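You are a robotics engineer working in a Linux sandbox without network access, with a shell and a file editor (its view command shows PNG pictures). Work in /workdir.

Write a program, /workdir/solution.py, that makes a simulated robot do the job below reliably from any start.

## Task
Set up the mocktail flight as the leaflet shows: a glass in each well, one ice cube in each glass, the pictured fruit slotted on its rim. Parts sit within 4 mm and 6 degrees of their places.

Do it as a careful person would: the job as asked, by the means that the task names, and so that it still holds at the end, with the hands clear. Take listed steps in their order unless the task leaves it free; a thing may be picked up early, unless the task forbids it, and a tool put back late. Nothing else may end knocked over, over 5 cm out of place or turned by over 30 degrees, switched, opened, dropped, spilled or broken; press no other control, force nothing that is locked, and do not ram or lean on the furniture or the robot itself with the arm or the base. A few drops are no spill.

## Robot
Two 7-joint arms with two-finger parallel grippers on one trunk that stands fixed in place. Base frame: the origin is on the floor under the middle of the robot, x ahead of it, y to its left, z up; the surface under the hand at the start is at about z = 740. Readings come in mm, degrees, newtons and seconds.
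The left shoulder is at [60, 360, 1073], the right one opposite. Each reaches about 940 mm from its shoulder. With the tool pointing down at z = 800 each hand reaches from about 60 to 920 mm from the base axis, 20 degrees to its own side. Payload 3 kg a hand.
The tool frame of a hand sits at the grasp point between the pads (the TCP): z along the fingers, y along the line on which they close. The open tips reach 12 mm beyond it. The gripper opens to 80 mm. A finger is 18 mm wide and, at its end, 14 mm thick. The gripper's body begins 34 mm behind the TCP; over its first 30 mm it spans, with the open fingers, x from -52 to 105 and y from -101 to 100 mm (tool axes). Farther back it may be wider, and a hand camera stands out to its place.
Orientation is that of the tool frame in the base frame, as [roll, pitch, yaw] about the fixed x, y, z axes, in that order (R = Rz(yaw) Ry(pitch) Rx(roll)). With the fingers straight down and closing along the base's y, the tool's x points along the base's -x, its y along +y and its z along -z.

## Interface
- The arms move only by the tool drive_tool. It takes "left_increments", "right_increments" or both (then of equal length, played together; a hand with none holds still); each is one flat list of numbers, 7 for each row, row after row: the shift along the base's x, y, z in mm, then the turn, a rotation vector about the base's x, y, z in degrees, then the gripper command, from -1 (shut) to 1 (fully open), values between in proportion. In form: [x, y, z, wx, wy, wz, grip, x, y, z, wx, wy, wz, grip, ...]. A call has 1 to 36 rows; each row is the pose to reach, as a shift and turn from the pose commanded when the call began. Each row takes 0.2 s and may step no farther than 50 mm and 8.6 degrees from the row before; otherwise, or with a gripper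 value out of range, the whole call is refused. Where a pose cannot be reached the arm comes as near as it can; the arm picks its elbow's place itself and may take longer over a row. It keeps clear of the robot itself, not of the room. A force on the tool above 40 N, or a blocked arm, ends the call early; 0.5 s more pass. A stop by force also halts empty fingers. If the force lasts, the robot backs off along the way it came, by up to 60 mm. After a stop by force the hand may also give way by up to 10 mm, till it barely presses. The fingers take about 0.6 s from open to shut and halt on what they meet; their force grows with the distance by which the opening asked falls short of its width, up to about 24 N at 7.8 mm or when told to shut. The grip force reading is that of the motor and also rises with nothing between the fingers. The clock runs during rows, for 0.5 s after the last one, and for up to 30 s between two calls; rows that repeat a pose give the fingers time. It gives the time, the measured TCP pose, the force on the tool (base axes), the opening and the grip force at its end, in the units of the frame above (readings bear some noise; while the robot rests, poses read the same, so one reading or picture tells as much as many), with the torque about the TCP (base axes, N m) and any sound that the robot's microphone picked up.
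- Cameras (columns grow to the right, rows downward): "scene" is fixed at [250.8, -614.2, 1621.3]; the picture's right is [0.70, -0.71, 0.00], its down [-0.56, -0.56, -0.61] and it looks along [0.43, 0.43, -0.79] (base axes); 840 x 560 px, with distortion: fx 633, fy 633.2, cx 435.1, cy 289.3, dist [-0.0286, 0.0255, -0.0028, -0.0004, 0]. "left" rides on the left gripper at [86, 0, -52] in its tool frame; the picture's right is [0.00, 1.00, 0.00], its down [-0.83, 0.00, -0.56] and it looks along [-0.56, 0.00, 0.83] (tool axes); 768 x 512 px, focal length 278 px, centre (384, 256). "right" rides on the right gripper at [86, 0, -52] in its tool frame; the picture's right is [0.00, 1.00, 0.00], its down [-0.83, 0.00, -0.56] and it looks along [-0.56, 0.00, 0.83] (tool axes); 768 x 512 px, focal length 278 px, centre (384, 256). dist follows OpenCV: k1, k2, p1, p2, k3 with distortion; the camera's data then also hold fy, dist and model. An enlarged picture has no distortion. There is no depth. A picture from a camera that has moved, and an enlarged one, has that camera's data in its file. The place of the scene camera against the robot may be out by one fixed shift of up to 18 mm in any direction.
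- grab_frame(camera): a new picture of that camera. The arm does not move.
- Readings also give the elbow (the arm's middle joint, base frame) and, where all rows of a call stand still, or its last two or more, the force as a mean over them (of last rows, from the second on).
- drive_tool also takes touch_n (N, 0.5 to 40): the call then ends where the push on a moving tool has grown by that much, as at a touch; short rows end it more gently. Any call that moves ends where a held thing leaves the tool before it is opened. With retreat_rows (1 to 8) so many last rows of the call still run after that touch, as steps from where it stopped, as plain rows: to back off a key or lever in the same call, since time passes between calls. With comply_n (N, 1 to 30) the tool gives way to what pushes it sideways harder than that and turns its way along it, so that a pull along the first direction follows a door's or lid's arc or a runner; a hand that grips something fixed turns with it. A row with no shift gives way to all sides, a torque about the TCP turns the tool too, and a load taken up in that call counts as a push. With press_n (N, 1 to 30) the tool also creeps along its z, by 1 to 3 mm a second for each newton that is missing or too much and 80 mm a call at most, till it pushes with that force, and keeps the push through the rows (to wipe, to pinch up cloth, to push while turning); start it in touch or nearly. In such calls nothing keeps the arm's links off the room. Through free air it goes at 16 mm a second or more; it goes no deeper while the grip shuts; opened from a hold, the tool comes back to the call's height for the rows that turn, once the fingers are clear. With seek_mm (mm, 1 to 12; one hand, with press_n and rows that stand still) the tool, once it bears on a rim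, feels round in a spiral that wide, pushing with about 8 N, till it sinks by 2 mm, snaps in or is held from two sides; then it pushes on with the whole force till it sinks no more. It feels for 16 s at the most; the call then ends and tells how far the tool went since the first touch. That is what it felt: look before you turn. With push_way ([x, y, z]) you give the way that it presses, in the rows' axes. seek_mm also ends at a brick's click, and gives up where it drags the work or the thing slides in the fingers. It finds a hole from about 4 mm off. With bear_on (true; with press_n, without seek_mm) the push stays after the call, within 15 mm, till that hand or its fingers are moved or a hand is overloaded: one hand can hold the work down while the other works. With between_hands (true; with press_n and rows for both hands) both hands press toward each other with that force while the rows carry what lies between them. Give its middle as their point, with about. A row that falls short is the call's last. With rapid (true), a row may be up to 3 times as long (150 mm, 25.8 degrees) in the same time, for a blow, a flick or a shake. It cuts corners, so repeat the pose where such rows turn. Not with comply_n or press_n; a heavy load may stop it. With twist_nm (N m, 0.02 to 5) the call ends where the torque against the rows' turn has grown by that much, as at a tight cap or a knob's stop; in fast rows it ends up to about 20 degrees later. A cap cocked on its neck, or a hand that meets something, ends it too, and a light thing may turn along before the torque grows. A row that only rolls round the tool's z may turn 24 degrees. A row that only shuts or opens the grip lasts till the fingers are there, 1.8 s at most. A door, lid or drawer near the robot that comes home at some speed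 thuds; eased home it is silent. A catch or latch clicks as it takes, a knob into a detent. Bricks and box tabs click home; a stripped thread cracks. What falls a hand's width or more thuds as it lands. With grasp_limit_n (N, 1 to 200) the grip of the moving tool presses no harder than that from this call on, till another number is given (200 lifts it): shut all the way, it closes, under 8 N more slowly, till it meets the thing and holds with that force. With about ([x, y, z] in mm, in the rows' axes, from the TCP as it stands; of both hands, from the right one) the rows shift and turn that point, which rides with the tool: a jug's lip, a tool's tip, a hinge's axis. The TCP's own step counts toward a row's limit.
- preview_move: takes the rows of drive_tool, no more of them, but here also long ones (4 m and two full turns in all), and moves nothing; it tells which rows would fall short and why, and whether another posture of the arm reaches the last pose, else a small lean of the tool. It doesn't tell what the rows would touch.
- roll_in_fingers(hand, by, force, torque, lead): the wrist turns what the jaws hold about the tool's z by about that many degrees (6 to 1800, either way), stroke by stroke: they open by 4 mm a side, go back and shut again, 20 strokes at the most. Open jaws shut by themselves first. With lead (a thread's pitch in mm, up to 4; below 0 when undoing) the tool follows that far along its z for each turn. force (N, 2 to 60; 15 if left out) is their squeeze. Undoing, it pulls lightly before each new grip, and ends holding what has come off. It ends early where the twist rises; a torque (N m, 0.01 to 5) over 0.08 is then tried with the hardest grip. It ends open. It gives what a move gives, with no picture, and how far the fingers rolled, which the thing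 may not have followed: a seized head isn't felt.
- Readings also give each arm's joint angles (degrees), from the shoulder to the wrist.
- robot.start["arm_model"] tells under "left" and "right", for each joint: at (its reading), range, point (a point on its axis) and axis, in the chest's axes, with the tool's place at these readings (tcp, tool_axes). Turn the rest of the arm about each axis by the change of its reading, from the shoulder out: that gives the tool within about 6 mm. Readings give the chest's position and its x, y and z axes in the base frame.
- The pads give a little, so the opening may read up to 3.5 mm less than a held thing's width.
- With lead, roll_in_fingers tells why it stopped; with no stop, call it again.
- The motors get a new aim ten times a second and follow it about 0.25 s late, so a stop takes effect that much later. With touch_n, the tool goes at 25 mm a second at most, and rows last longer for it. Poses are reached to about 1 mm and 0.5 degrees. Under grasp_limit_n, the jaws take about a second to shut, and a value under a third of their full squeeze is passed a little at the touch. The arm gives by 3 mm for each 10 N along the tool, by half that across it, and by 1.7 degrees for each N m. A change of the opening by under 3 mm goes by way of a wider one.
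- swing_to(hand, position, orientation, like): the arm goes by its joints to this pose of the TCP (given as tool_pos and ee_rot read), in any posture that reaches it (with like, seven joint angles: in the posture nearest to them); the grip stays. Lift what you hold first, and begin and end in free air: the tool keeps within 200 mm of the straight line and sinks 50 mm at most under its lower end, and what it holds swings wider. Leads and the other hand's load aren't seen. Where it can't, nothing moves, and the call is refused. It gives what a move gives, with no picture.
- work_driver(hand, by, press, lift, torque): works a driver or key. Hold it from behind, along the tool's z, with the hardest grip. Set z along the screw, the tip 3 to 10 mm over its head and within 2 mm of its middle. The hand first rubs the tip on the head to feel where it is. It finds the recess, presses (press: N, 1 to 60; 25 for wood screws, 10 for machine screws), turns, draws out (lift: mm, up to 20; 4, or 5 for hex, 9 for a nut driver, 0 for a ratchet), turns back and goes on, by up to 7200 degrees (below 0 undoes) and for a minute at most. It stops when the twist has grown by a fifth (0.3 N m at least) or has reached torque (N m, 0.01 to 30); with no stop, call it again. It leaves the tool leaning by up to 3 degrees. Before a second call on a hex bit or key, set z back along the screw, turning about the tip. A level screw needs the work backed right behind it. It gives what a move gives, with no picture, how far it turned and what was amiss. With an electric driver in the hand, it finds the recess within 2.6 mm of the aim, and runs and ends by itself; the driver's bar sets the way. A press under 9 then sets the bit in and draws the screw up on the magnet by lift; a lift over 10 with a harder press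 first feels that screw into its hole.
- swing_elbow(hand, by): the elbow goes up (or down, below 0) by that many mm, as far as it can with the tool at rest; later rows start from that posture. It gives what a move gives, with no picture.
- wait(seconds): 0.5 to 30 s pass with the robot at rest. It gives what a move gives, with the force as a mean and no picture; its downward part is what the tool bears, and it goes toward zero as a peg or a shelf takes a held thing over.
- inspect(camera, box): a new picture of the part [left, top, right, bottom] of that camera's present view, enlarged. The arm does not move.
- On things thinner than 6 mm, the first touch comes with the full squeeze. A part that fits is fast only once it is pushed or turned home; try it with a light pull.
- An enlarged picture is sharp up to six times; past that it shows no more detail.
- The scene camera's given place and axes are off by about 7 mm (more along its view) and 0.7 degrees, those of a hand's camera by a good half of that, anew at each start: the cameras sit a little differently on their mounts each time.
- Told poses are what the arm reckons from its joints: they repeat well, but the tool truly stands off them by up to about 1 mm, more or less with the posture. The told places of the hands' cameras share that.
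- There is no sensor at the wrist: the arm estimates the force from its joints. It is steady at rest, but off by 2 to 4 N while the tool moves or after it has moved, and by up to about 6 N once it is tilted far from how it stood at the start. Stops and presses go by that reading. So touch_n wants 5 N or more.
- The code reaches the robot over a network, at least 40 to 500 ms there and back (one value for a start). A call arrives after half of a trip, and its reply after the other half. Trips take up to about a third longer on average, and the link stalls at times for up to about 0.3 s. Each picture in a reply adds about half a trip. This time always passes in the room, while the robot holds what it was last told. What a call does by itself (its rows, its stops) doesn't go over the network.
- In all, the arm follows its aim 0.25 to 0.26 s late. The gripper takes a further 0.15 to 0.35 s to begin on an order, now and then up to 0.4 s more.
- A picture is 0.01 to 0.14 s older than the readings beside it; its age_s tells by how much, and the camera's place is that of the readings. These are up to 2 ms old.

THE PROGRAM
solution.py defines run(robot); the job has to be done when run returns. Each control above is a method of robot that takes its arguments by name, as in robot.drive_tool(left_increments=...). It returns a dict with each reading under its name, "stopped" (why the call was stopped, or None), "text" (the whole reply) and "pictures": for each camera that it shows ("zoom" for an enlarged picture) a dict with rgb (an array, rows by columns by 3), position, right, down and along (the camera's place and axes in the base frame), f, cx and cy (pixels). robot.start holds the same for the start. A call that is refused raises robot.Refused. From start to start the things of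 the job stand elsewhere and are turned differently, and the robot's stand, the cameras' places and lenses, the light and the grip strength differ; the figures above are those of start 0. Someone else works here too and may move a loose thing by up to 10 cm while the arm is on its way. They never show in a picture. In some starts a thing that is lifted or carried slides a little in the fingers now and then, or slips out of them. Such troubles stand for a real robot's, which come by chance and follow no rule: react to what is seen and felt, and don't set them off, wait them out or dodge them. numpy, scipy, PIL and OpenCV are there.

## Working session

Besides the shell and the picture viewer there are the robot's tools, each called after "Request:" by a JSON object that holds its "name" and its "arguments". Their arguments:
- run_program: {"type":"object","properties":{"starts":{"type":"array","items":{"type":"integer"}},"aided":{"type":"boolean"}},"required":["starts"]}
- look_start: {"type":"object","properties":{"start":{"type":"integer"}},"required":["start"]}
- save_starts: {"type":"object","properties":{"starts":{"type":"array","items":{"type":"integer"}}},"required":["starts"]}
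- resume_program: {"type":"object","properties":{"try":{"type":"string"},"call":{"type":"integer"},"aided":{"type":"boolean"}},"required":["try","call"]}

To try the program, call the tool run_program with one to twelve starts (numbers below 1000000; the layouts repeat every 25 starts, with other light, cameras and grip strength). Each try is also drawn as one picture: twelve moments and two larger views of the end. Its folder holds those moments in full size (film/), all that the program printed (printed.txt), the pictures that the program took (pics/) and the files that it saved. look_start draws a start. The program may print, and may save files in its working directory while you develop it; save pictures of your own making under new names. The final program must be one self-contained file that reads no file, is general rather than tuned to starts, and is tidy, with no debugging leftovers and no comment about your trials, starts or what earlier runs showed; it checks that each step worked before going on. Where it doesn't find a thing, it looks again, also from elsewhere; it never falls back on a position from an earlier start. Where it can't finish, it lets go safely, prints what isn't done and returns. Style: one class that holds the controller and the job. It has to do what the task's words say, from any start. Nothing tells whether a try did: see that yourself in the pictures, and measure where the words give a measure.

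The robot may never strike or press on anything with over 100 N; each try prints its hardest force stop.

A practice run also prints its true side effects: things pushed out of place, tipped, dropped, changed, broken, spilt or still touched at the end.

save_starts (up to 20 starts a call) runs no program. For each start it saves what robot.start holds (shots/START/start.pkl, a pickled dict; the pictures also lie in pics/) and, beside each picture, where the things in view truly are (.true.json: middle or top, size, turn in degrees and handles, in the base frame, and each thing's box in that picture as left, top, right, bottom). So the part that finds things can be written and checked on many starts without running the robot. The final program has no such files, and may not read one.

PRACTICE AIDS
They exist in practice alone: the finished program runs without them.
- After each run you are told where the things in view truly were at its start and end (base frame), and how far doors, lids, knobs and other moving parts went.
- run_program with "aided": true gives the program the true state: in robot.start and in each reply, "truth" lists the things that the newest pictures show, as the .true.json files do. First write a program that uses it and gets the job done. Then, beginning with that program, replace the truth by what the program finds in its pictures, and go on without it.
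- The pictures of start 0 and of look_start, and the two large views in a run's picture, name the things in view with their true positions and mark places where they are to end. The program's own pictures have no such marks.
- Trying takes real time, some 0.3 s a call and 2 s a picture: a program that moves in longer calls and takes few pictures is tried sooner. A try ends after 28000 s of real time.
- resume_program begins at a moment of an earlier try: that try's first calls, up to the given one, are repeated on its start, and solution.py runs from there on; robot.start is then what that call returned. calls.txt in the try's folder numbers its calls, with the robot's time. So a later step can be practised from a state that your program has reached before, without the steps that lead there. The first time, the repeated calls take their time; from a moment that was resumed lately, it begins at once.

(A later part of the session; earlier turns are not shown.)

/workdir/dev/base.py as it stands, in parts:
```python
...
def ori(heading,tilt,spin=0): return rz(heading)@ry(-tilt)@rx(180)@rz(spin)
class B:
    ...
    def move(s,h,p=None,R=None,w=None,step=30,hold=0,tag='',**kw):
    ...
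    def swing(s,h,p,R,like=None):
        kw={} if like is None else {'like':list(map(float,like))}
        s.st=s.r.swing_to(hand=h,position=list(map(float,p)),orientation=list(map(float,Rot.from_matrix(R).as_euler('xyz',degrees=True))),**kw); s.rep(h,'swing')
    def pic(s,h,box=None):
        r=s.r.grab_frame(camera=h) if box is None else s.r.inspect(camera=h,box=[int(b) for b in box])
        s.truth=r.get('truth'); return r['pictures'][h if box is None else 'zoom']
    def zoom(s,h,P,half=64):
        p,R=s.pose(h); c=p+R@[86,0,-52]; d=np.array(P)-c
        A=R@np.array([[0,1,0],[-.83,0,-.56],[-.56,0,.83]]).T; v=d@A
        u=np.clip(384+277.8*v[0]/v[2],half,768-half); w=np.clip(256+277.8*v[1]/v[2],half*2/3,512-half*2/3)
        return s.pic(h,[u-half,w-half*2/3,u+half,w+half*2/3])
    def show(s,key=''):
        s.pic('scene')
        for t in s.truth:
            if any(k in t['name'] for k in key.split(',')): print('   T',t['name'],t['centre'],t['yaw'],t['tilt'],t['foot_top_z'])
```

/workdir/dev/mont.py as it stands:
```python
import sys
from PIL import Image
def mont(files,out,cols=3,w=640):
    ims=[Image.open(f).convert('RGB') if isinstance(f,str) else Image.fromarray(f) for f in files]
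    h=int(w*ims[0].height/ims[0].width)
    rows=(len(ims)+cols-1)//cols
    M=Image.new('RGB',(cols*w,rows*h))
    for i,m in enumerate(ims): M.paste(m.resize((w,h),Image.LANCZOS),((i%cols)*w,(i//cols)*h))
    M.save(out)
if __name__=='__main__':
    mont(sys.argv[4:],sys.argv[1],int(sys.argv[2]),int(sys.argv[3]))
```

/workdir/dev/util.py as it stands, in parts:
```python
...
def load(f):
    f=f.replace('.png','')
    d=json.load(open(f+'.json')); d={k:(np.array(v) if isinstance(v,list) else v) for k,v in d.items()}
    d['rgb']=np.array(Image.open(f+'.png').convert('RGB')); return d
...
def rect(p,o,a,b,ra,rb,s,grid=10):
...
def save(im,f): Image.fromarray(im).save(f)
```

```bash
cd /workdir; d=$(ls -d runs/* | tail -1); echo $d; grep -vE "T tasting glass \[(663|570|670).0|T small ice cube \[(894|831|622).0" $d/printed.txt | sed 's/ None \[\]//; s/right //' | cut -c1-260
```

```text
runs/006_start0
swing 4.6 [619.6, -199.7, 949.8] [179.8, -37.2, 0.2] F [1.1, 1.2, -0.4] w 80.0 0.0 q [69.6, 17.4, -55.6, 141.0, -19.4, -7.0, -140.3]
 6.9 [621.5, 5.4, 899.6] [-179.7, -36.8, 24.7] F [1.1, 1.0, -0.9] w 70.0 0.0 q [46.1, 29.0, -17.5, 122.0, -27.7, -7.4, -142.8]
 8.2 [620.6, 4.6, 846.6] [179.9, -36.9, 24.9] F [0.5, 1.7, -0.7] w 70.0 0.0 q [50.1, 37.3, -22.0, 120.2, -26.4, -13.6, -140.5]
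 10.1 [620.9, 4.8, 810.5] [179.9, -36.9, 25.0] F [1.3, 1.8, -0.5] w 70.0 0.0 q [51.2, 43.1, -23.2, 118.1, -25.1, -17.0, -139.4]
 11.0 [621.5, 4.7, 811.5] [180.0, -37.2, 25.2] F [0.7, 1.6, -1.1] w 70.0 0.0 q [51.1, 43.1, -23.2, 118.1, -25.4, -17.5, -139.5]
grip 14.2 [621.4, 4.7, 811.6] [180.0, -37.2, 25.2] F [0.2, 1.5, -0.8] w 51.6 9.3 q [51.0, 43.1, -23.2, 118.1, -25.4, -17.5, -139.5]
 16.2 [621.0, 5.3, 850.6] [180.0, -37.2, 25.2] F [1.1, 1.8, -2.2] w 51.6 9.4 q [49.9, 36.9, -22.1, 120.2, -27.9, -13.7, -139.5]
 17.4 [620.9, 5.0, 899.8] [-179.7, -36.6, 24.6] F [0.6, 2.0, -2.3] w 51.6 9.5 q [45.7, 28.9, -17.5, 121.8, -30.9, -7.1, -139.8]
   T tasting glass [674.0, 108.0, 777.0] 98.0 0 [740.0, 815.0]
   T tasting glass [621.0, 4.0, 866.0] -16.0 1 [828.0, 904.0]
 18.9 [620.3, 4.6, 921.4] [-179.7, -36.7, 24.6] F [0.6, 0.9, -1.6] w 51.6 9.2 q [43.5, 25.7, -15.1, 122.4, -31.5, -4.6, -140.5]
 21.3 [805.6, -130.5, 920.9] [-179.9, -37.0, 4.9] F [1.2, 1.7, -0.7] w 51.6 9.5 q [22.7, 40.2, -8.0, 96.5, -20.5, 7.9, -147.2]
 22.6 [805.4, -130.5, 838.9] [179.8, -37.1, 5.3] F [1.5, 2.1, -0.4] w 51.6 9.0 q [24.8, 50.0, -11.4, 93.3, -22.3, 1.3, -142.8]
 23.5 [804.3, -131.5, 835.3] [179.8, -37.0, 5.2] F [0.9, 1.6, -0.8] w 51.6 9.2 q [24.8, 50.2, -11.5, 93.4, -22.4, 1.1, -142.6]
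down 25.5 [806.0, -131.1, 823.6] [179.8, -37.0, 5.2] F [0.9, 1.6, 0.1] w 51.6 9.3 q [24.7, 52.0, -11.6, 92.1, -22.7, 0.5, -142.0] stopped in row 1 (right hand): the force on the tool changed by as much as was asked; the commanded pose now lies on the row's lin
   T tasting glass [674.0, 108.0, 777.0] 98.0 0 [740.0, 815.0]
   T tasting glass [805.0, -133.0, 790.0] -36.0 0 [752.0, 827.0]
 27.6 [805.2, -130.1, 823.7] [179.8, -37.0, 5.2] F [0.8, 1.5, -0.1] w 65.6 0.0 q [24.9, 51.9, -11.7, 92.2, -22.7, 0.5, -141.8]
 28.9 [804.6, -131.0, 900.1] [-179.7, -37.0, 4.5] F [0.0, 1.7, -0.4] w 65.6 0.1 q [22.1, 42.2, -7.8, 96.1, -24.0, 6.3, -143.6]
   T flight board [838.0, -40.0, 750.0] 82.0 0 [740.0, 761.0]
   T tasting glass [674.0, 108.0, 777.0] 98.0 0 [740.0, 815.0]
   T tasting glass [805.0, -132.0, 789.0] -36.0 0 [752.0, 827.0]
 32.3 [674.2, 107.1, 899.9] [179.9, -37.2, 25.1] F [0.7, 1.9, -0.7] w 69.6 0.1 q [41.0, 41.2, -7.0, 97.5, -29.9, 5.7, -138.9]
 33.6 [674.2, 108.4, 846.2] [179.9, -36.9, 25.1] F [1.1, 1.5, -1.4] w 69.6 0.0 q [43.6, 47.9, -10.3, 95.1, -28.3, 1.7, -137.9]
 35.4 [673.8, 107.3, 810.8] [179.9, -36.9, 25.1] F [1.3, 0.6, -1.2] w 69.6 0.1 q [44.7, 52.5, -12.1, 93.1, -28.7, -0.9, -135.9]
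 36.4 [674.2, 108.8, 811.2] [179.9, -36.9, 25.1] F [1.7, 1.3, -0.2] w 69.6 0.0 q [44.7, 52.5, -12.0, 92.7, -28.6, -0.6, -136.0]
grip 39.5 [674.2, 108.8, 811.2] [179.8, -36.9, 25.2] F [1.7, 1.5, 2.3] w 51.6 10.1 q [44.8, 52.6, -12.1, 92.7, -28.7, -0.6, -135.9]
 41.5 [673.9, 108.5, 850.3] [-179.3, -37.2, 24.6] F [1.1, 1.6, -1.6] w 51.6 9.6 q [42.9, 47.3, -9.7, 95.4, -29.6, 1.4, -136.8]
 42.7 [674.1, 107.1, 900.2] [179.6, -36.8, 25.3] F [0.8, 1.3, -1.9] w 51.6 9.4 q [40.6, 41.1, -6.3, 97.4, -30.1, 6.6, -139.1]
   T tasting glass [674.0, 106.0, 866.0] 97.0 0 [829.0, 904.0]
   T tasting glass [805.0, -132.0, 789.0] -36.0 0 [752.0, 827.0]
 44.3 [673.8, 107.4, 920.5] [179.6, -36.7, 25.3] F [1.6, 2.8, -1.3] w 51.6 9.4 q [40.9, 38.8, -6.2, 98.1, -27.2, 8.1, -142.0]
 47.5 [792.2, -217.6, 921.6] [179.9, -37.3, 5.0] F [0.5, 1.7, -1.3] w 51.6 9.8 q [11.3, 35.1, -3.0, 105.6, -24.9, 2.4, -151.0]
 48.9 [793.8, -217.0, 839.1] [-179.8, -37.1, 4.9] F [0.9, 1.6, -1.9] w 51.6 9.7 q [14.7, 45.6, -7.9, 101.7, -26.4, -4.5, -146.8]
 49.8 [792.6, -218.7, 834.3] [-179.9, -37.0, 4.8] F [1.3, 0.7, -2.3] w 51.6 9.7 q [14.8, 46.0, -8.1, 101.8, -26.5, -4.9, -146.7]
down 51.8 [793.2, -217.6, 823.3] [-179.8, -37.2, 4.8] F [0.7, 1.7, 0.7] w 51.6 9.6 q [15.7, 47.7, -9.2, 101.0, -26.6, -6.1, -145.7] stopped in row 1 (right hand): the force on the tool changed by as much as was asked; the commanded pose now lies on the row's l
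   T tasting glass [793.0, -219.0, 790.0] 77.0 0 [752.0, 827.0]
   T tasting glass [805.0, -132.0, 789.0] -36.0 0 [752.0, 827.0]
 54.0 [792.7, -218.0, 823.4] [179.7, -36.9, 5.1] F [0.4, 2.0, 1.2] w 65.6 0.0 q [15.7, 47.5, -9.1, 101.1, -26.7, -5.5, -145.9]
 55.4 [792.3, -218.6, 899.3] [-179.9, -36.7, 4.8] F [1.4, 1.8, -0.2] w 65.6 0.1 q [10.4, 37.6, -2.7, 104.5, -28.4, 1.4, -147.9]
   T flight board [838.0, -40.0, 750.0] 82.0 0 [740.0, 761.0]
   T tasting glass [792.0, -219.0, 789.0] 77.0 0 [752.0, 827.0]
   T tasting glass [805.0, -132.0, 789.0] -36.0 0 [752.0, 827.0]
 58.6 [543.5, -201.1, 900.9] [-180.0, -37.5, 21.1] F [2.2, 1.3, -1.3] w 40.0 0.0 q [38.7, 13.2, -26.7, 153.8, -23.6, -25.1, -161.6]
 60.2 [545.0, -201.9, 832.4] [-179.6, -36.8, 20.8] F [1.6, 0.9, -1.4] w 40.0 0.0 q [10.0, 25.5, 6.7, 151.1, -1.7, -33.1, -184.1]
 61.5 [545.8, -201.2, 827.8] [-179.8, -36.3, 20.9] F [1.2, 1.5, -0.7] w 40.0 0.1 q [10.7, 26.1, 6.3, 150.6, -1.2, -32.8, -184.3]
 62.4 [545.8, -201.4, 824.6] [-179.8, -36.3, 20.9] F [1.1, 0.9, -1.4] w 40.0 0.1 q [10.8, 26.7, 6.2, 150.4, -1.3, -33.2, -184.3]
grip 66.7 [545.7, -201.4, 824.7] [-179.8, -36.3, 20.9] F [0.8, 0.9, -1.3] w 0.0 13.5 q [10.8, 26.7, 6.2, 150.4, -1.3, -33.2, -184.3]
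 68.0 [546.9, -200.9, 821.7] [180.0, -35.9, 21.1] F [0.0, 1.9, -0.9] w 0.0 13.3 q [11.3, 27.1, 5.9, 150.0, -0.9, -32.7, -184.6]
 69.3 [544.0, -202.8, 900.2] [-179.6, -36.9, 20.7] F [1.1, 2.3, -0.2] w 0.0 13.4 q [8.5, 11.5, 7.4, 154.9, -5.6, -23.1, -179.7]
   T small ice cube [544.0, -202.0, 750.0] 111.0 0 [740.0, 760.0]
   T small ice cube [642.0, -416.0, 754.0] 94.0 0 [744.0, 764.0]
 73.5 [804.3, -131.4, 900.6] [179.5, -37.1, -7.5] F [0.5, 1.3, 0.0] w 0.0 13.1 q [52.5, 51.8, -39.0, 94.0, 27.4, 12.7, -163.7]
 75.3 [805.2, -130.9, 845.1] [-179.6, -36.9, -8.2] F [1.0, 1.9, 0.6] w 0.0 13.3 q [48.8, 56.9, -34.3, 91.7, 27.6, 8.3, -162.5]
 76.5 [805.3, -129.4, 843.1] [-179.9, -37.3, -8.0] F [0.7, 2.1, 0.3] w 0.0 13.4 q [50.2, 58.2, -35.8, 91.1, 31.3, 8.5, -164.7]
 78.8 [805.3, -129.7, 843.1] [-180.0, -37.3, -8.0] F [0.9, 1.8, 0.4] w 32.0 0.0 q [50.3, 58.2, -35.9, 91.1, 31.3, 8.6, -164.6]
 80.2 [764.3, -130.4, 900.1] [-179.9, -36.8, -7.9] F [0.8, 2.6, 0.6] w 32.0 0.1 q [57.4, 47.0, -40.1, 103.8, 28.6, 8.6, -164.4]
   T small ice cube [544.0, -202.0, 750.0] 111.0 0 [740.0, 760.0]
   T small ice cube [642.0, -416.0, 754.0] 94.0 0 [744.0, 764.0]
 83.8 [642.5, -416.5, 900.6] [179.6, -36.8, 4.0] F [1.0, 2.2, -1.3] w 40.0 0.0 q [-26.2, 20.0, 16.8, 140.3, -13.1, -15.6, -182.3]
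 85.5 [642.3, -416.5, 796.8] [-179.7, -37.1, 3.6] F [1.2, 2.5, -1.1] w 40.0 0.0 q [-18.9, 37.2, 9.8, 135.1, -9.2, -27.8, -187.1]
 87.4 [642.4, -414.6, 767.6] [-179.8, -37.3, 4.3] F [0.0, 2.4, 11.6] w 40.0 0.2 q [-17.8, 42.3, 8.5, 132.6, -10.0, -30.7, -187.4]
 88.3 [642.3, -415.0, 767.4] [-179.5, -37.5, 3.8] F [-2.2, 3.4, 22.6] w 40.8 1.7 q [-17.8, 42.5, 8.5, 132.5, -10.0, -31.0, -187.1]
grip 92.7 [643.1, -414.2, 767.7] [-179.7, -37.8, 3.7] F [-0.6, 6.9, 23.2] w 22.0 6.7 q [-17.1, 42.6, 8.0, 132.4, -9.6, -31.4, -186.9]
 94.8 [640.2, -418.5, 789.8] [179.4, -35.6, 4.0] F [0.8, 1.5, 0.3] w 21.6 6.5 q [-16.6, 37.4, 7.3, 134.7, -9.8, -26.7, -185.9]
 96.4 [642.2, -416.8, 900.0] [-180.0, -37.0, 4.1] F [0.4, 1.8, -1.0] w 21.6 6.8 q [-26.1, 20.2, 15.3, 140.0, -19.1, -16.0, -177.4]
   T small ice cube [643.0, -417.0, 887.0] 94.0 1 [877.0, 897.0]
   T small ice cube [529.0, -382.0, 750.0] 124.0 0 [740.0, 760.0]
 99.9 [792.7, -216.6, 901.4] [179.9, -37.4, -7.7] F [1.5, 2.1, -0.3] w 21.6 6.6 q [40.4, 42.6, -29.7, 104.6, 17.9, 3.7, -166.2]
 101.0 [792.9, -218.2, 845.1] [-179.8, -37.0, -8.1] F [1.7, 2.3, -0.8] w 21.6 6.8 q [36.2, 48.5, -25.1, 102.3, 17.4, -0.5, -165.0]
 102.0 [793.1, -218.7, 843.3] [-179.8, -36.9, -8.0] F [1.0, 1.7, -1.0] w 21.6 6.4 q [36.1, 48.6, -25.0, 102.3, 17.4, -0.5, -165.0]
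 104.0 [792.9, -218.9, 842.7] [-179.8, -36.9, -8.0] F [1.2, 0.7, 0.0] w 32.0 0.1 q [36.0, 48.7, -24.9, 102.2, 17.3, -0.6, -165.0]
 105.5 [752.1, -217.3, 900.2] [179.8, -36.8, -8.2] F [0.7, 2.0, -1.0] w 32.0 0.0 q [44.3, 37.8, -31.7, 113.9, 15.3, 0.3, -163.1]
   T small ice cube [544.0, -202.0, 750.0] 111.0 0 [740.0, 760.0]
   T small ice cube [793.0, -218.0, 773.0] 67.0 0 [763.0, 783.0]
 108.2 [616.3, -119.3, 900.3] [179.8, -37.1, -3.8] F [1.4, 2.3, 0.3] w 64.8 0.2 q [77.1, 31.9, -47.6, 134.1, 20.1, -5.5, -156.6]
 109.8 [615.9, -118.4, 839.0] [179.8, -37.1, -3.8] F [0.5, 1.0, 0.6] w 64.8 0.0 q [67.2, 38.5, -36.9, 131.9, 18.6, -12.2, -153.1]
 111.6 [615.7, -119.6, 803.4] [-179.7, -37.0, -4.1] F [0.9, 1.7, 1.3] w 64.8 0.0 q [62.5, 42.9, -32.2, 130.1, 17.2, -15.9, -150.8]
 112.6 [616.7, -119.0, 804.6] [-179.7, -37.0, -4.1] F [0.7, 1.0, 0.9] w 64.8 0.0 q [62.6, 42.8, -32.3, 130.0, 17.2, -15.7, -150.8]
grip 116.3 [616.5, -118.2, 805.1] [-179.6, -37.1, -4.2] F [0.5, 2.5, 3.0] w 48.8 4.4 q [62.6, 42.8, -32.3, 130.0, 17.2, -15.8, -150.8]
 118.3 [615.6, -119.5, 843.2] [179.5, -37.1, -4.0] F [1.1, 1.0, 0.3] w 48.8 3.6 q [68.6, 38.2, -38.6, 132.3, 17.4, -11.4, -151.6]
 119.6 [616.5, -118.8, 899.8] [180.0, -36.7, -3.8] F [0.8, 1.2, -0.2] w 48.8 3.8 q [76.8, 31.8, -47.0, 133.8, 22.2, -5.0, -158.6]
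   T lime wheel [688.0, -123.0, 785.0] -94.0 0 [763.0, 808.0]
   T watermelon wedge [616.0, -120.0, 875.0] -94.0 4 [849.0, 901.0]
 122.4 [807.8, -107.7, 900.5] [-179.9, -36.9, -7.9] F [0.0, 1.1, 0.9] w 48.8 4.2 q [51.4, 52.2, -37.2, 91.3, 20.4, 14.0, -156.5]
 123.5 [808.6, -105.9, 878.6] [179.9, -37.4, -8.1] F [1.1, 1.0, 0.5] w 48.8 4.2 q [50.9, 54.8, -36.4, 90.3, 20.3, 12.1, -155.2]
 124.4 [808.5, -107.8, 876.3] [-179.7, -37.0, -8.3] F [2.2, 1.2, 0.4] w 48.8 4.0 q [50.2, 54.6, -35.7, 90.3, 20.4, 12.1, -155.6]
   T lime wheel [688.0, -123.0, 785.0] -94.0 0 [763.0, 808.0]
   T watermelon wedge [809.0, -108.0, 852.0] -98.0 5 [826.0, 878.0]
down 127.2 [809.0, -106.7, 844.5] [179.8, -36.9, -7.9] F [0.3, 1.0, 2.7] w 48.8 3.9 q [49.6, 58.6, -35.0, 88.3, 22.6, 10.7, -156.1]
   T lime wheel [688.0, -123.0, 785.0] -94.0 0 [763.0, 808.0]
   T watermelon wedge [809.0, -108.0, 821.0] -98.0 2 [796.0, 846.0]
 129.8 [808.5, -106.9, 842.7] [179.9, -36.9, -7.9] F [0.3, 2.0, -0.5] w 56.8 0.0 q [49.6, 58.7, -34.9, 88.5, 22.6, 10.5, -156.1]
 131.7 [808.3, -107.4, 900.4] [179.8, -36.9, -7.9] F [0.4, 2.1, -0.9] w 56.8 0.0 q [51.4, 52.3, -37.2, 91.0, 19.7, 14.3, -155.8]
   T flight board [838.0, -40.0, 750.0] 82.0 0 [740.0, 761.0]
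   T lime wheel [688.0, -123.0, 785.0] -94.0 0 [763.0, 808.0]
   T tasting glass [792.0, -219.0, 789.0] 77.0 0 [752.0, 827.0]
   T watermelon wedge [808.0, -108.0, 821.0] -99.0 0 [797.0, 845.0]
   T tasting glass [806.0, -132.0, 789.0] -33.0 0 [752.0, 827.0]
 134.1 [687.9, -122.3, 899.5] [-179.8, -37.4, -3.9] F [1.2, 1.7, 0.3] w 59.6 0.2 q [62.7, 36.5, -39.1, 121.3, 18.7, -1.8, -159.4]
 135.6 [688.2, -123.8, 826.2] [179.9, -36.5, -3.9] F [0.5, 2.2, 0.9] w 59.6 0.0 q [54.8, 44.4, -30.6, 118.2, 17.6, -7.4, -156.8]
 137.5 [688.1, -122.9, 791.5] [179.9, -37.1, -4.0] F [1.4, 2.1, 0.4] w 59.6 0.1 q [52.9, 49.2, -28.4, 116.1, 17.2, -10.8, -154.9]
 138.4 [687.9, -122.9, 790.7] [-180.0, -37.1, -3.9] F [1.2, 2.0, 0.3] w 59.6 0.1 q [52.8, 49.3, -28.3, 116.1, 17.2, -10.8, -154.8]
grip 141.7 [687.9, -122.5, 790.8] [-180.0, -37.1, -3.9] F [1.1, 2.0, 0.0] w 44.4 4.5 q [52.8, 49.3, -28.3, 116.0, 17.2, -10.8, -154.8]
 144.0 [687.8, -122.8, 830.8] [179.9, -37.0, -4.4] F [1.4, 1.5, -0.4] w 44.4 4.7 q [56.1, 44.3, -32.1, 118.6, 16.3, -7.4, -154.6]
 145.3 [688.1, -123.4, 900.2] [-179.7, -36.7, -4.0] F [1.2, 1.6, 1.0] w 44.4 4.8 q [62.8, 36.4, -39.0, 120.9, 21.7, -0.7, -162.2]
   T lime wheel [688.0, -125.0, 895.0] -94.0 1 [872.0, 917.0]
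   T watermelon wedge [808.0, -108.0, 821.0] -99.0 0 [797.0, 845.0]
 147.7 [796.5, -194.5, 900.2] [179.8, -36.9, -7.7] F [0.5, 0.5, 0.2] w 44.4 4.7 q [43.9, 45.0, -32.2, 101.7, 21.2, 6.4, -166.3]
 148.8 [796.4, -193.8, 865.5] [-179.6, -37.3, -8.6] F [0.7, 2.0, 0.7] w 44.4 4.5 q [41.9, 48.6, -29.5, 100.7, 21.4, 2.9, -165.1]
 149.8 [795.5, -194.5, 863.0] [179.9, -37.0, -7.7] F [0.1, 1.0, 0.3] w 44.4 4.5 q [41.5, 48.6, -29.2, 100.8, 21.1, 3.0, -165.6]
   T lime wheel [795.0, -196.0, 857.0] -98.0 0 [835.0, 880.0]
   T watermelon wedge [808.0, -108.0, 821.0] -99.0 0 [797.0, 845.0]
down 152.2 [796.1, -193.5, 838.6] [179.9, -37.0, -7.7] F [0.4, 2.3, 0.2] w 44.4 4.8 q [40.1, 51.4, -27.5, 99.4, 20.8, 1.2, -164.8]
   T lime wheel [796.0, -196.0, 833.0] -98.0 0 [810.0, 856.0]
   T watermelon wedge [808.0, -108.0, 821.0] -99.0 0 [797.0, 845.0]
 154.6 [795.9, -193.9, 838.0] [179.9, -37.0, -7.8] F [1.0, 1.8, 1.4] w 51.2 0.0 q [40.0, 51.4, -27.4, 99.4, 20.7, 1.2, -164.8]
 156.7 [796.6, -194.3, 899.6] [179.9, -37.0, -8.2] F [1.0, 1.1, 0.6] w 51.6 0.1 q [44.3, 45.2, -32.6, 101.7, 20.8, 6.5, -165.3]
   T flight board [838.0, -40.0, 750.0] 82.0 0 [740.0, 761.0]
   T lime wheel [796.0, -196.0, 824.0] -98.0 0 [802.0, 847.0]
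   T tasting glass [792.0, -219.0, 789.0] 77.0 0 [752.0, 827.0]
   T watermelon wedge [809.0, -108.0, 821.0] -98.0 0 [797.0, 845.0]
   T tasting glass [806.0, -131.0, 789.0] -33.0 0 [752.0, 827.0]
```

```bash
cd /workdir; cat > dev/e3.py <<'E'
def run(robot):
    b=B(robot); h='right'
    b.swing(h,[620,-200,950],ori(0,37),[15,20,0,120,0,10,-180])
    b.swing('left',[700,330,950],ori(0,37),[15,20,0,120,0,10,-180])
    for d in ([230,200,-120],[250,200,-120],[260,200,-120],[280,200,-120],[-80,0,-190]):
        r=robot.preview_move(right_increments=[0,0,10,0,0,0,1]+d+[0,0,0,1]); print(d,{k:v for k,v in r.items() if k!='truth'})
    y=np.radians(82); a=np.array([np.cos(y),np.sin(y),0]); n=np.array([-np.sin(y),np.cos(y),0])
    well=lambda i,z,da=0: np.array([838,-40,z])+(37.5-220+88*i+da)*a+20*n
    h='left'
    # underside profile on the far rim edge of the glass at 663,301 (edge x=688.5, z=815)
    for dx in (40,55,70,90,110):
        b.move(h,[688.5+dx,301,850],ori(0,37),w=80)
        b.move(h,[688.5+dx,301,760],touch_n=6,tag=f'probe {dx}')
        b.move(h,[688.5+dx,301,850],ori(0,37))
    b.move(h,[740,100,900],ori(0,37))
    b.move('right',[700,-180,900],ori(0,37)); b.pic('right'); b.pic('scene')
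    b.move('right',[640,-150,880],ori(75,85)); b.pic('right'); b.zoom('right',[700,100,960],160)
    b.move('right',[700,-180,900],ori(0,37))
    b.move(h,[700,330,950])
    h='right'; R=ori(-8,25)
    b.move(h,well(0,850),R,w=0); b.move(h,well(0,770),R,touch_n=6); b.move(h,well(0,770,-80),R,step=5,tag='drag'); b.move(h,well(0,770,-74),R,step=5); b.move(h,well(0,900,-74),R); b.show('board')
E
cat dev/base.py dev/e3.py > solution.py; cd runs/006_start0/pics; python3 /workdir/dev/mont.py /workdir/tmp/a.png 4 480 $(ls *zoom.png)
```

```text
(no output)
```

Request:
{"name": "run_program", "arguments": {"starts": [0], "aided": true}}

```text
start 0: the program ran to its end; ended at 72 s after 37 calls; force stops 0; side effects: none; picture: runs/007_start0/film.png
truly, at the start (base frame, mm): flight board middle [838.0, -40.0, 750.0], turned 82.0 degrees; tasting glass middle [663.0, 301.0, 777.0], turned -66.0 degrees; small ice cube middle [894.0, -488.0, 750.0], turned 145.0 degrees; lime wheel middle [688.0, -123.0, 785.0], turned -94.0 degrees; tasting glass middle [674.0, 108.0, 777.0], turned 98.0 degrees; small ice cube middle [831.0, -488.0, 750.0], turned 46.0 degrees; watermelon wedge middle [616.0, -119.0, 782.0], turned -94.0 degrees; tasting glass middle [570.0, 438.0, 777.0], turned -34.0 degrees; small ice cube middle [544.0, -202.0, 750.0], turned 111.0 degrees; lemon wheel middle [677.0, -293.0, 785.0], turned -94.0 degrees; tasting glass middle [670.0, 210.0, 777.0], turned 64.0 degrees; small ice cube middle [642.0, -416.0, 754.0], turned 94.0 degrees; kiwi slice middle [611.0, -203.0, 785.0], turned -94.0 degrees; tasting glass middle [621.0, 5.0, 777.0], turned -15.0 degrees; small ice cube middle [622.0, -561.0, 750.0], turned -29.0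 degrees; orange wheel middle [606.0, -288.0, 785.0], turned -94.0 degrees
truly, at the end (base frame, mm): flight board middle [826.0, -107.0, 750.0], turned 83.0 degrees; tasting glass middle [654.0, 301.0, 777.0], turned -67.0 degrees; small ice cube middle [894.0, -488.0, 750.0], turned 145.0 degrees; lime wheel middle [688.0, -123.0, 785.0], turned -94.0 degrees; tasting glass middle [674.0, 108.0, 777.0], turned 98.0 degrees; small ice cube middle [831.0, -488.0, 750.0], turned 46.0 degrees; watermelon wedge middle [616.0, -119.0, 782.0], turned -94.0 degrees; tasting glass middle [570.0, 438.0, 777.0], turned -34.0 degrees; small ice cube middle [544.0, -202.0, 750.0], turned 111.0 degrees; lemon wheel middle [677.0, -293.0, 785.0], turned -94.0 degrees; tasting glass middle [670.0, 210.0, 777.0], turned 64.0 degrees; small ice cube middle [652.0, -423.0, 754.0], turned 92.0 degrees; kiwi slice middle [611.0, -203.0, 785.0], turned -94.0 degrees; tasting glass middle [621.0, 5.0, 777.0], turned -15.0 degrees; small ice cube middle [622.0, -561.0, 750.0], turned -29.0 degrees; orange wheel middle [606.0, -288.0, 785.0], turned -94.0 degrees
.7, -10.4, -158.8] None []
 27.8 left [779.3, 300.5, 850.2] [-180.0, -37.1, -0.3] F [-1.1, 2.2, 0.8] w 80.0 0.1 q [10.1, 41.0, -8.1, 109.8, -14.8, -7.7, -159.2] None []
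probe 90 32.2 left [778.6, 300.4, 760.1] [-180.0, -37.1, -0.3] F [0.4, 0.3, 1.8] w 80.0 0.1 q [12.0, 53.9, -10.6, 103.6, -14.7, -14.4, -156.3] None []
 33.7 left [778.0, 301.7, 850.3] [-179.9, -37.0, 0.1] F [0.1, -1.1, 0.9] w 80.0 0.0 q [10.4, 40.9, -9.0, 109.8, -18.3, -7.6, -155.4] None []
 34.7 left [798.7, 300.9, 849.9] [-179.9, -36.9, 0.1] F [-2.6, 0.5, 0.3] w 80.0 0.1 q [8.4, 43.2, -6.9, 104.7, -18.7, -4.8, -155.7] None []
probe 110 39.0 left [799.0, 301.2, 759.4] [-179.9, -37.0, 0.1] F [-1.2, 0.9, -0.3] w 80.0 0.0 q [10.6, 56.0, -10.1, 98.1, -18.7, -11.2, -152.6] None []
 40.5 left [797.6, 301.1, 850.9] [-179.8, -37.1, -0.4] F [-0.8, -0.7, -0.4] w 80.0 0.1 q [7.7, 43.0, -6.7, 104.8, -22.7, -5.1, -152.7] None []
 42.8 left [740.8, 100.0, 899.7] [-180.0, -37.1, 0.2] F [0.9, 1.6, -0.5] w 80.0 0.1 q [43.9, 37.8, -25.9, 108.6, -16.9, 3.0, -135.5] None []
 44.5 right [700.0, -180.3, 899.4] [179.8, -36.9, -0.2] F [1.0, 1.5, -0.2] w 80.0 0.0 q [43.0, 30.5, -29.8, 123.6, -17.2, -5.9, -140.8] None []
 51.2 right [643.1, -151.5, 882.5] [-166.8, -82.4, 57.7] F [0.2, 3.2, -0.1] w 80.0 0.0 q [-48.8, 95.7, 69.3, 87.1, -165.1, -32.6, -115.9] None ['the right forearm leant on something, up to 11 N']
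 55.8 right [700.5, -180.4, 899.5] [179.9, -37.0, 0.2] F [0.1, 1.6, -0.1] w 80.0 0.0 q [-50.5, 65.4, 75.1, 116.4, -113.1, 53.2, -100.2] None ['the right forearm leant on something, up to 6 N']
 58.1 left [700.1, 329.6, 950.3] [-180.0, -37.1, 0.1] F [0.4, -0.7, -0.7] w 80.0 0.1 q [4.8, 18.3, -6.4, 129.3, -27.5, -5.2, -152.4] None []
 60.6 right [792.9, -217.2, 850.5] [-179.9, -24.8, -8.2] F [1.5, 0.7, -0.8] w 0.0 18.2 q [-39.2, 75.7, 71.1, 91.1, -99.0, 58.9, -114.5] None []
 64.6 right [792.3, -216.8, 770.5] [-179.9, -24.8, -8.2] F [0.4, 0.2, -0.2] w 0.0 19.2 q [-35.8, 81.2, 64.9, 86.9, -104.1, 53.6, -112.2] None []
drag 68.7 right [781.9, -295.1, 770.5] [-179.8, -25.3, -7.9] F [-0.4, 5.9, 0.1] w 0.0 18.8 q [-45.6, 79.3, 64.0, 92.9, -104.8, 49.9, -115.7] None []
 69.6 right [782.3, -294.7, 769.6] [179.6, -25.0, -7.7] F [-1.0, 1.8, 0.7] w 0.0 18.6 q [-45.1, 79.2, 63.9, 92.5, -104.4, 50.4, -115.9] None []
 71.3 right [783.0, -290.8, 899.1] [179.9, -24.7, -8.3] F [0.5, -0.1, -1.1] w 0.0 18.3 q [-49.9, 70.6, 74.6, 97.8, -94.3, 58.7, -119.9] None []
   T flight board [826.0, -107.0, 750.0] 83.0 0 [740.0, 761.0]
```

```bash
cd /workdir; d=$(ls -d runs/* | tail -1); echo $d; cat $d/printed.txt | sed 's/ None \[\]//' | grep -E "^\[|probe|drag" | cut -c1-900
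```

```text
runs/007_start0
[230, 200, -120] {'stopped': None, 'text': 'every row is in reach', 'every row is in reach': '', 'pictures': {}}
[250, 200, -120] {'stopped': None, 'text': 'every row is in reach', 'every row is in reach': '', 'pictures': {}}
[260, 200, -120] {'stopped': None, 'text': 'every row is in reach', 'every row is in reach': '', 'pictures': {}}
[280, 200, -120] {'stopped': None, 'text': 'right hand would fall short: row 2 (row 2: the arm is stretched; short by 18.0 mm and 0.0 degrees; no clear posture reaches the last pose from here)', 'right hand would fall short': 'row 2 (row 2: the arm is stretched; short by 18.0 mm and 0.0 degrees; no clear posture reaches the last pose from here)', 'pictures': {}}
[-80, 0, -190] {'stopped': None, 'text': 'every row is in reach', 'every row is in reach': '', 'pictures': {}}
probe 40 15.5 left [728.7, 301.1, 796.2] [179.8, -37.3, 0.3] F [-0.9, 1.2, 1.1] w 80.0 0.0 q [14.5, 43.8, -10.7, 118.2, -5.9, -18.7, -164.3] stopped in row 3 (left hand): the force on the tool changed by as much as was asked; the commanded pose now lies on the row's line, as far along as the tool got ["stopped in row 3 (left hand): the force on the tool changed by as much as was asked; the commanded pose now lies on the row's line, as far along as the tool got"]
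probe 55 20.5 left [743.5, 300.8, 805.7] [179.9, -37.1, -0.3] F [-2.5, -2.3, 1.0] w 80.0 0.1 q [13.5, 43.7, -10.5, 115.5, -9.5, -15.9, -162.2] stopped in row 3 (left hand): the force on the tool changed by as much as was asked; the commanded pose now lies on the row's line, as far along as the tool got ["stopped in row 3 (left hand): the force on the tool changed by as much as was asked; the commanded pose now lies on the row's line, as far along as the tool got"]
probe 70 25.6 left [758.4, 301.1, 800.1] [179.9, -36.9, 0.3] F [-1.2, 1.1, 1.3] w 80.0 0.0 q [13.3, 45.9, -10.9, 111.7, -11.7, -14.1, -159.3] stopped in row 3 (left hand): the force on the tool changed by as much as was asked; the commanded pose now lies on the row's line, as far along as the tool got ["stopped in row 3 (left hand): the force on the tool changed by as much as was asked; the commanded pose now lies on the row's line, as far along as the tool got"]
probe 90 32.2 left [778.6, 300.4, 760.1] [-180.0, -37.1, -0.3] F [0.4, 0.3, 1.8] w 80.0 0.1 q [12.0, 53.9, -10.6, 103.6, -14.7, -14.4, -156.3]
probe 110 39.0 left [799.0, 301.2, 759.4] [-179.9, -37.0, 0.1] F [-1.2, 0.9, -0.3] w 80.0 0.0 q [10.6, 56.0, -10.1, 98.1, -18.7, -11.2, -152.6]
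drag 68.7 right [781.9, -295.1, 770.5] [-179.8, -25.3, -7.9] F [-0.4, 5.9, 0.1] w 0.0 18.8 q [-45.6, 79.3, 64.0, 92.9, -104.8, 49.9, -115.7]
```

View /workdir/tmp/a.png

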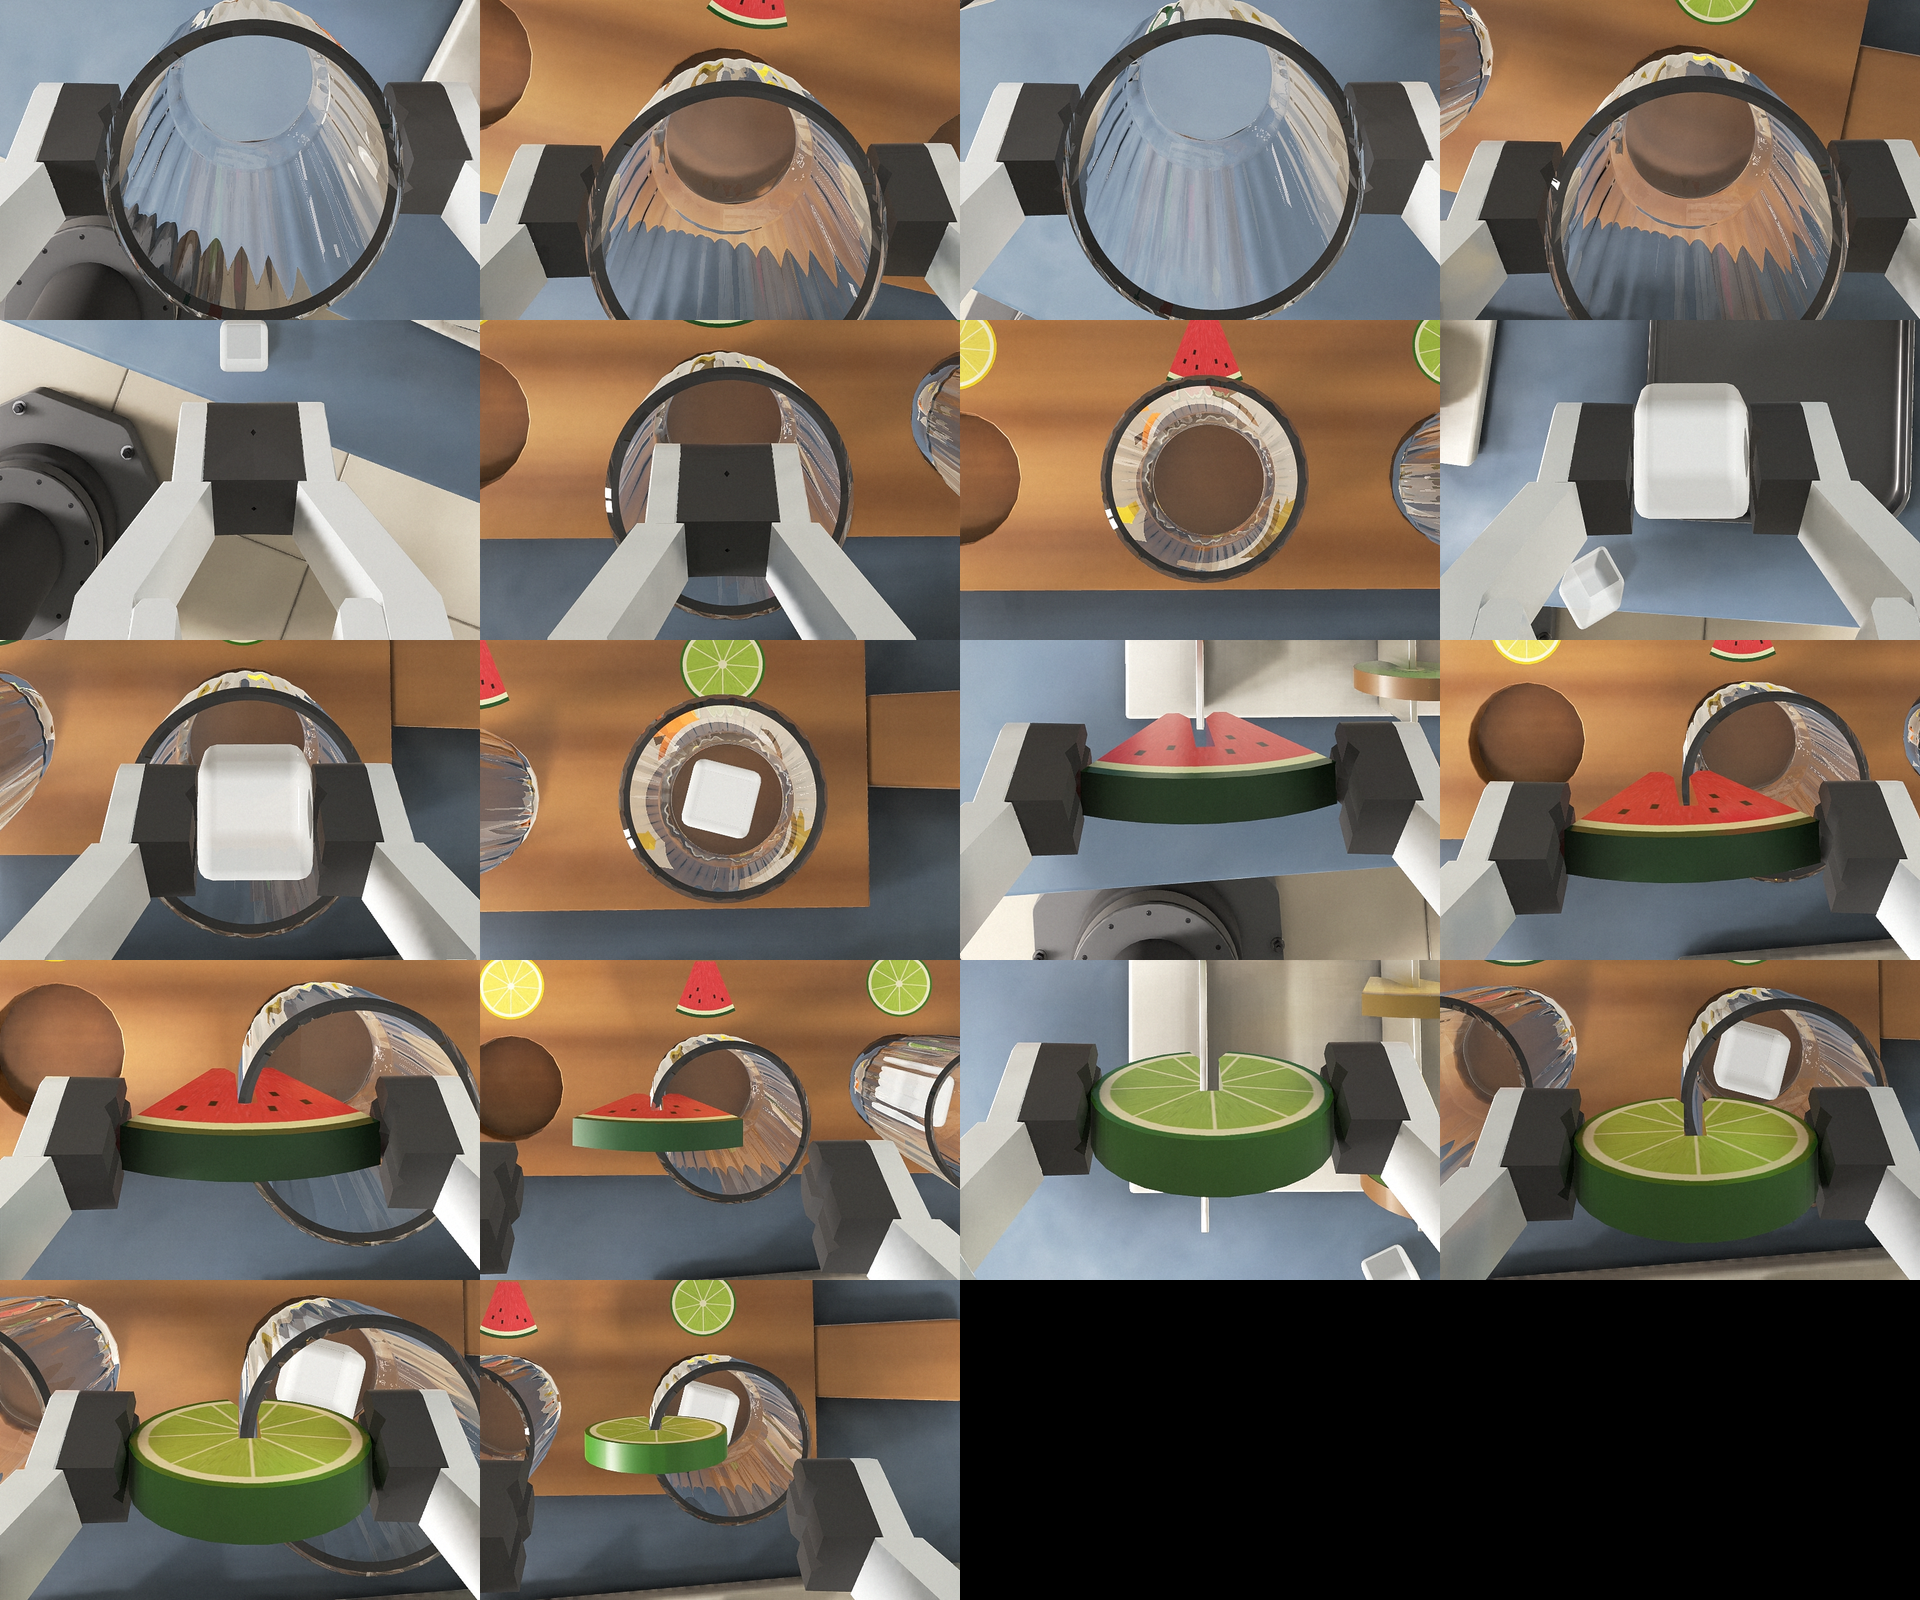

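```bash
cd /workdir; ls runs/007_start0/pics/*.png; cd runs/007_start0/pics; python3 /workdir/dev/mont.py /workdir/tmp/a.png 2 800 $(ls *.png | tail -n +4 | head -4)
```

```text
runs/007_start0/pics/000_left.png
runs/007_start0/pics/000_right.png
runs/007_start0/pics/000_scene.png
runs/007_start0/pics/032_right.png
runs/007_start0/pics/033_scene.png
runs/007_start0/pics/036_right.png
runs/007_start0/pics/037_zoom.png
runs/007_start0/pics/048_scene.png
```

View /workdir/tmp/a.png

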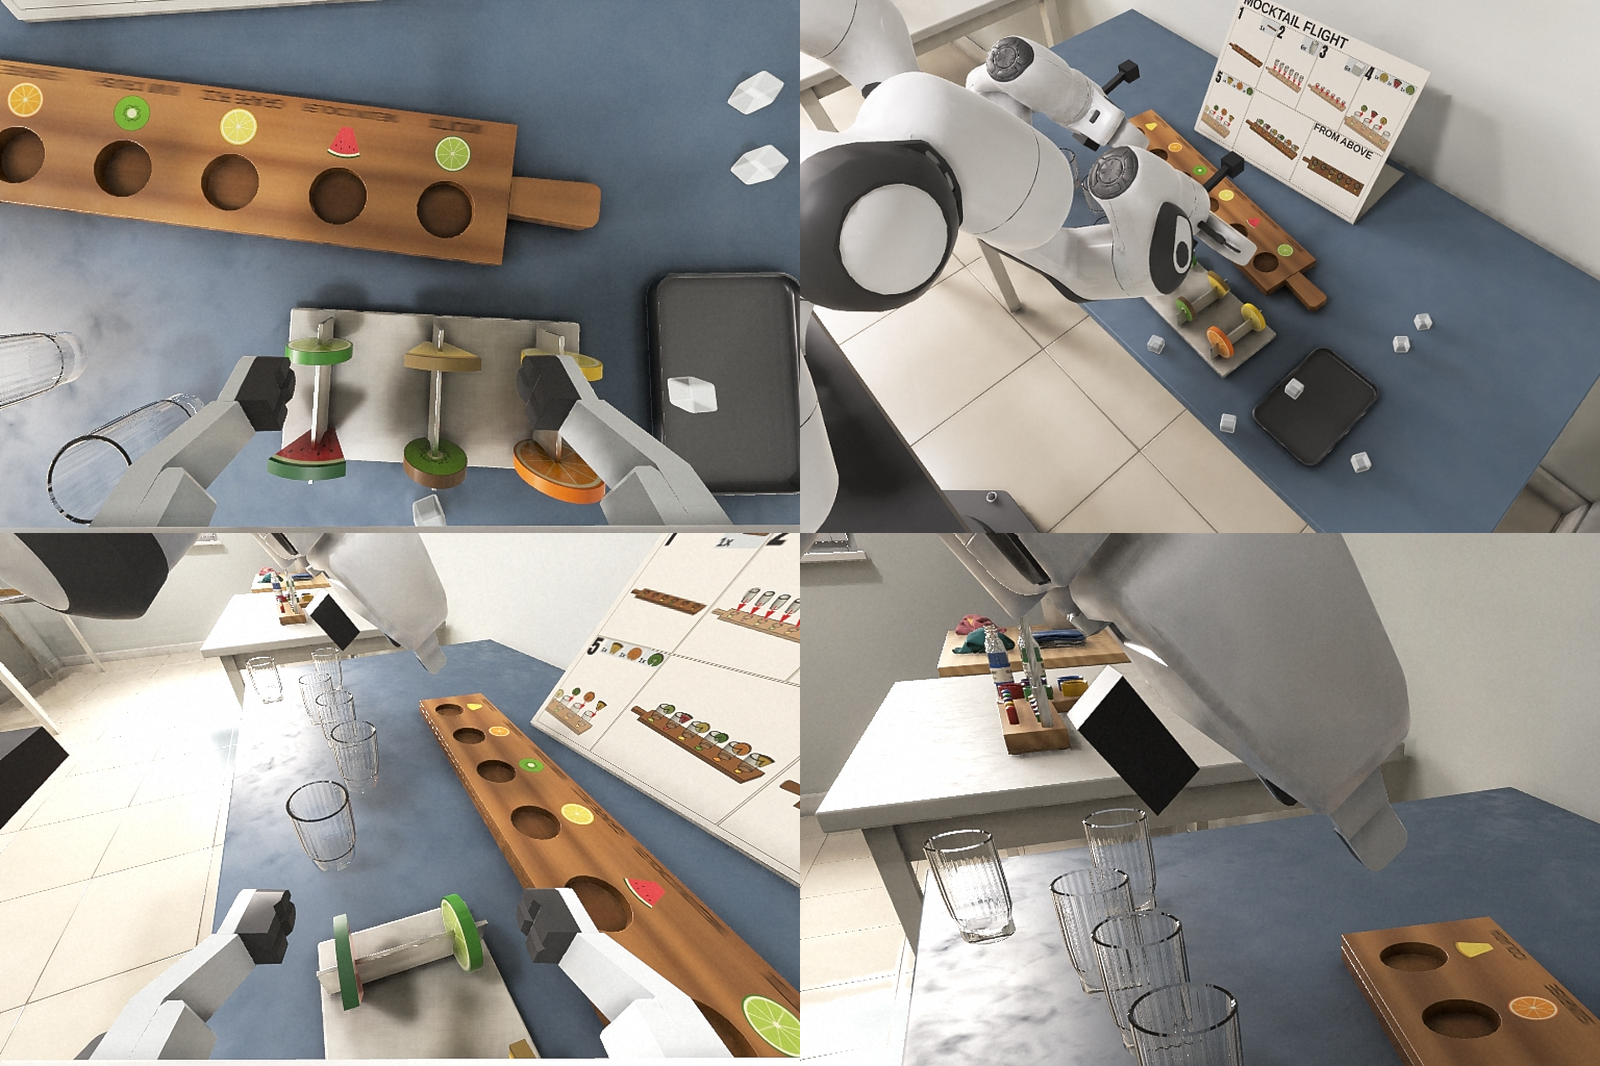

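```bash
cd /workdir; python3 - <<'E'
import sys; sys.path.insert(0,'dev')
from util import *
from base import *
d='runs/007_start0/pics/'
p=np.array([740.8,100,899.7]); R=Rot.from_euler('xyz',[-180,-37.1,.2],degrees=True).as_matrix()
z=load(d+'037_zoom'); print(R.T@(z['position']-p))
ims=[rect(z,p+R[:,1]*y,R[:,0],R[:,2],(-90,60),(-150,30),4) for y in (0,20,90)]
save(np.hstack(ims),'tmp/a.png')
E
python3 dev/mont.py tmp/b.png 2 840 runs/007_start0/film/0{5,8}*.png
```

```text
[ -41.34435747  288.52334396 -125.05172568]
```

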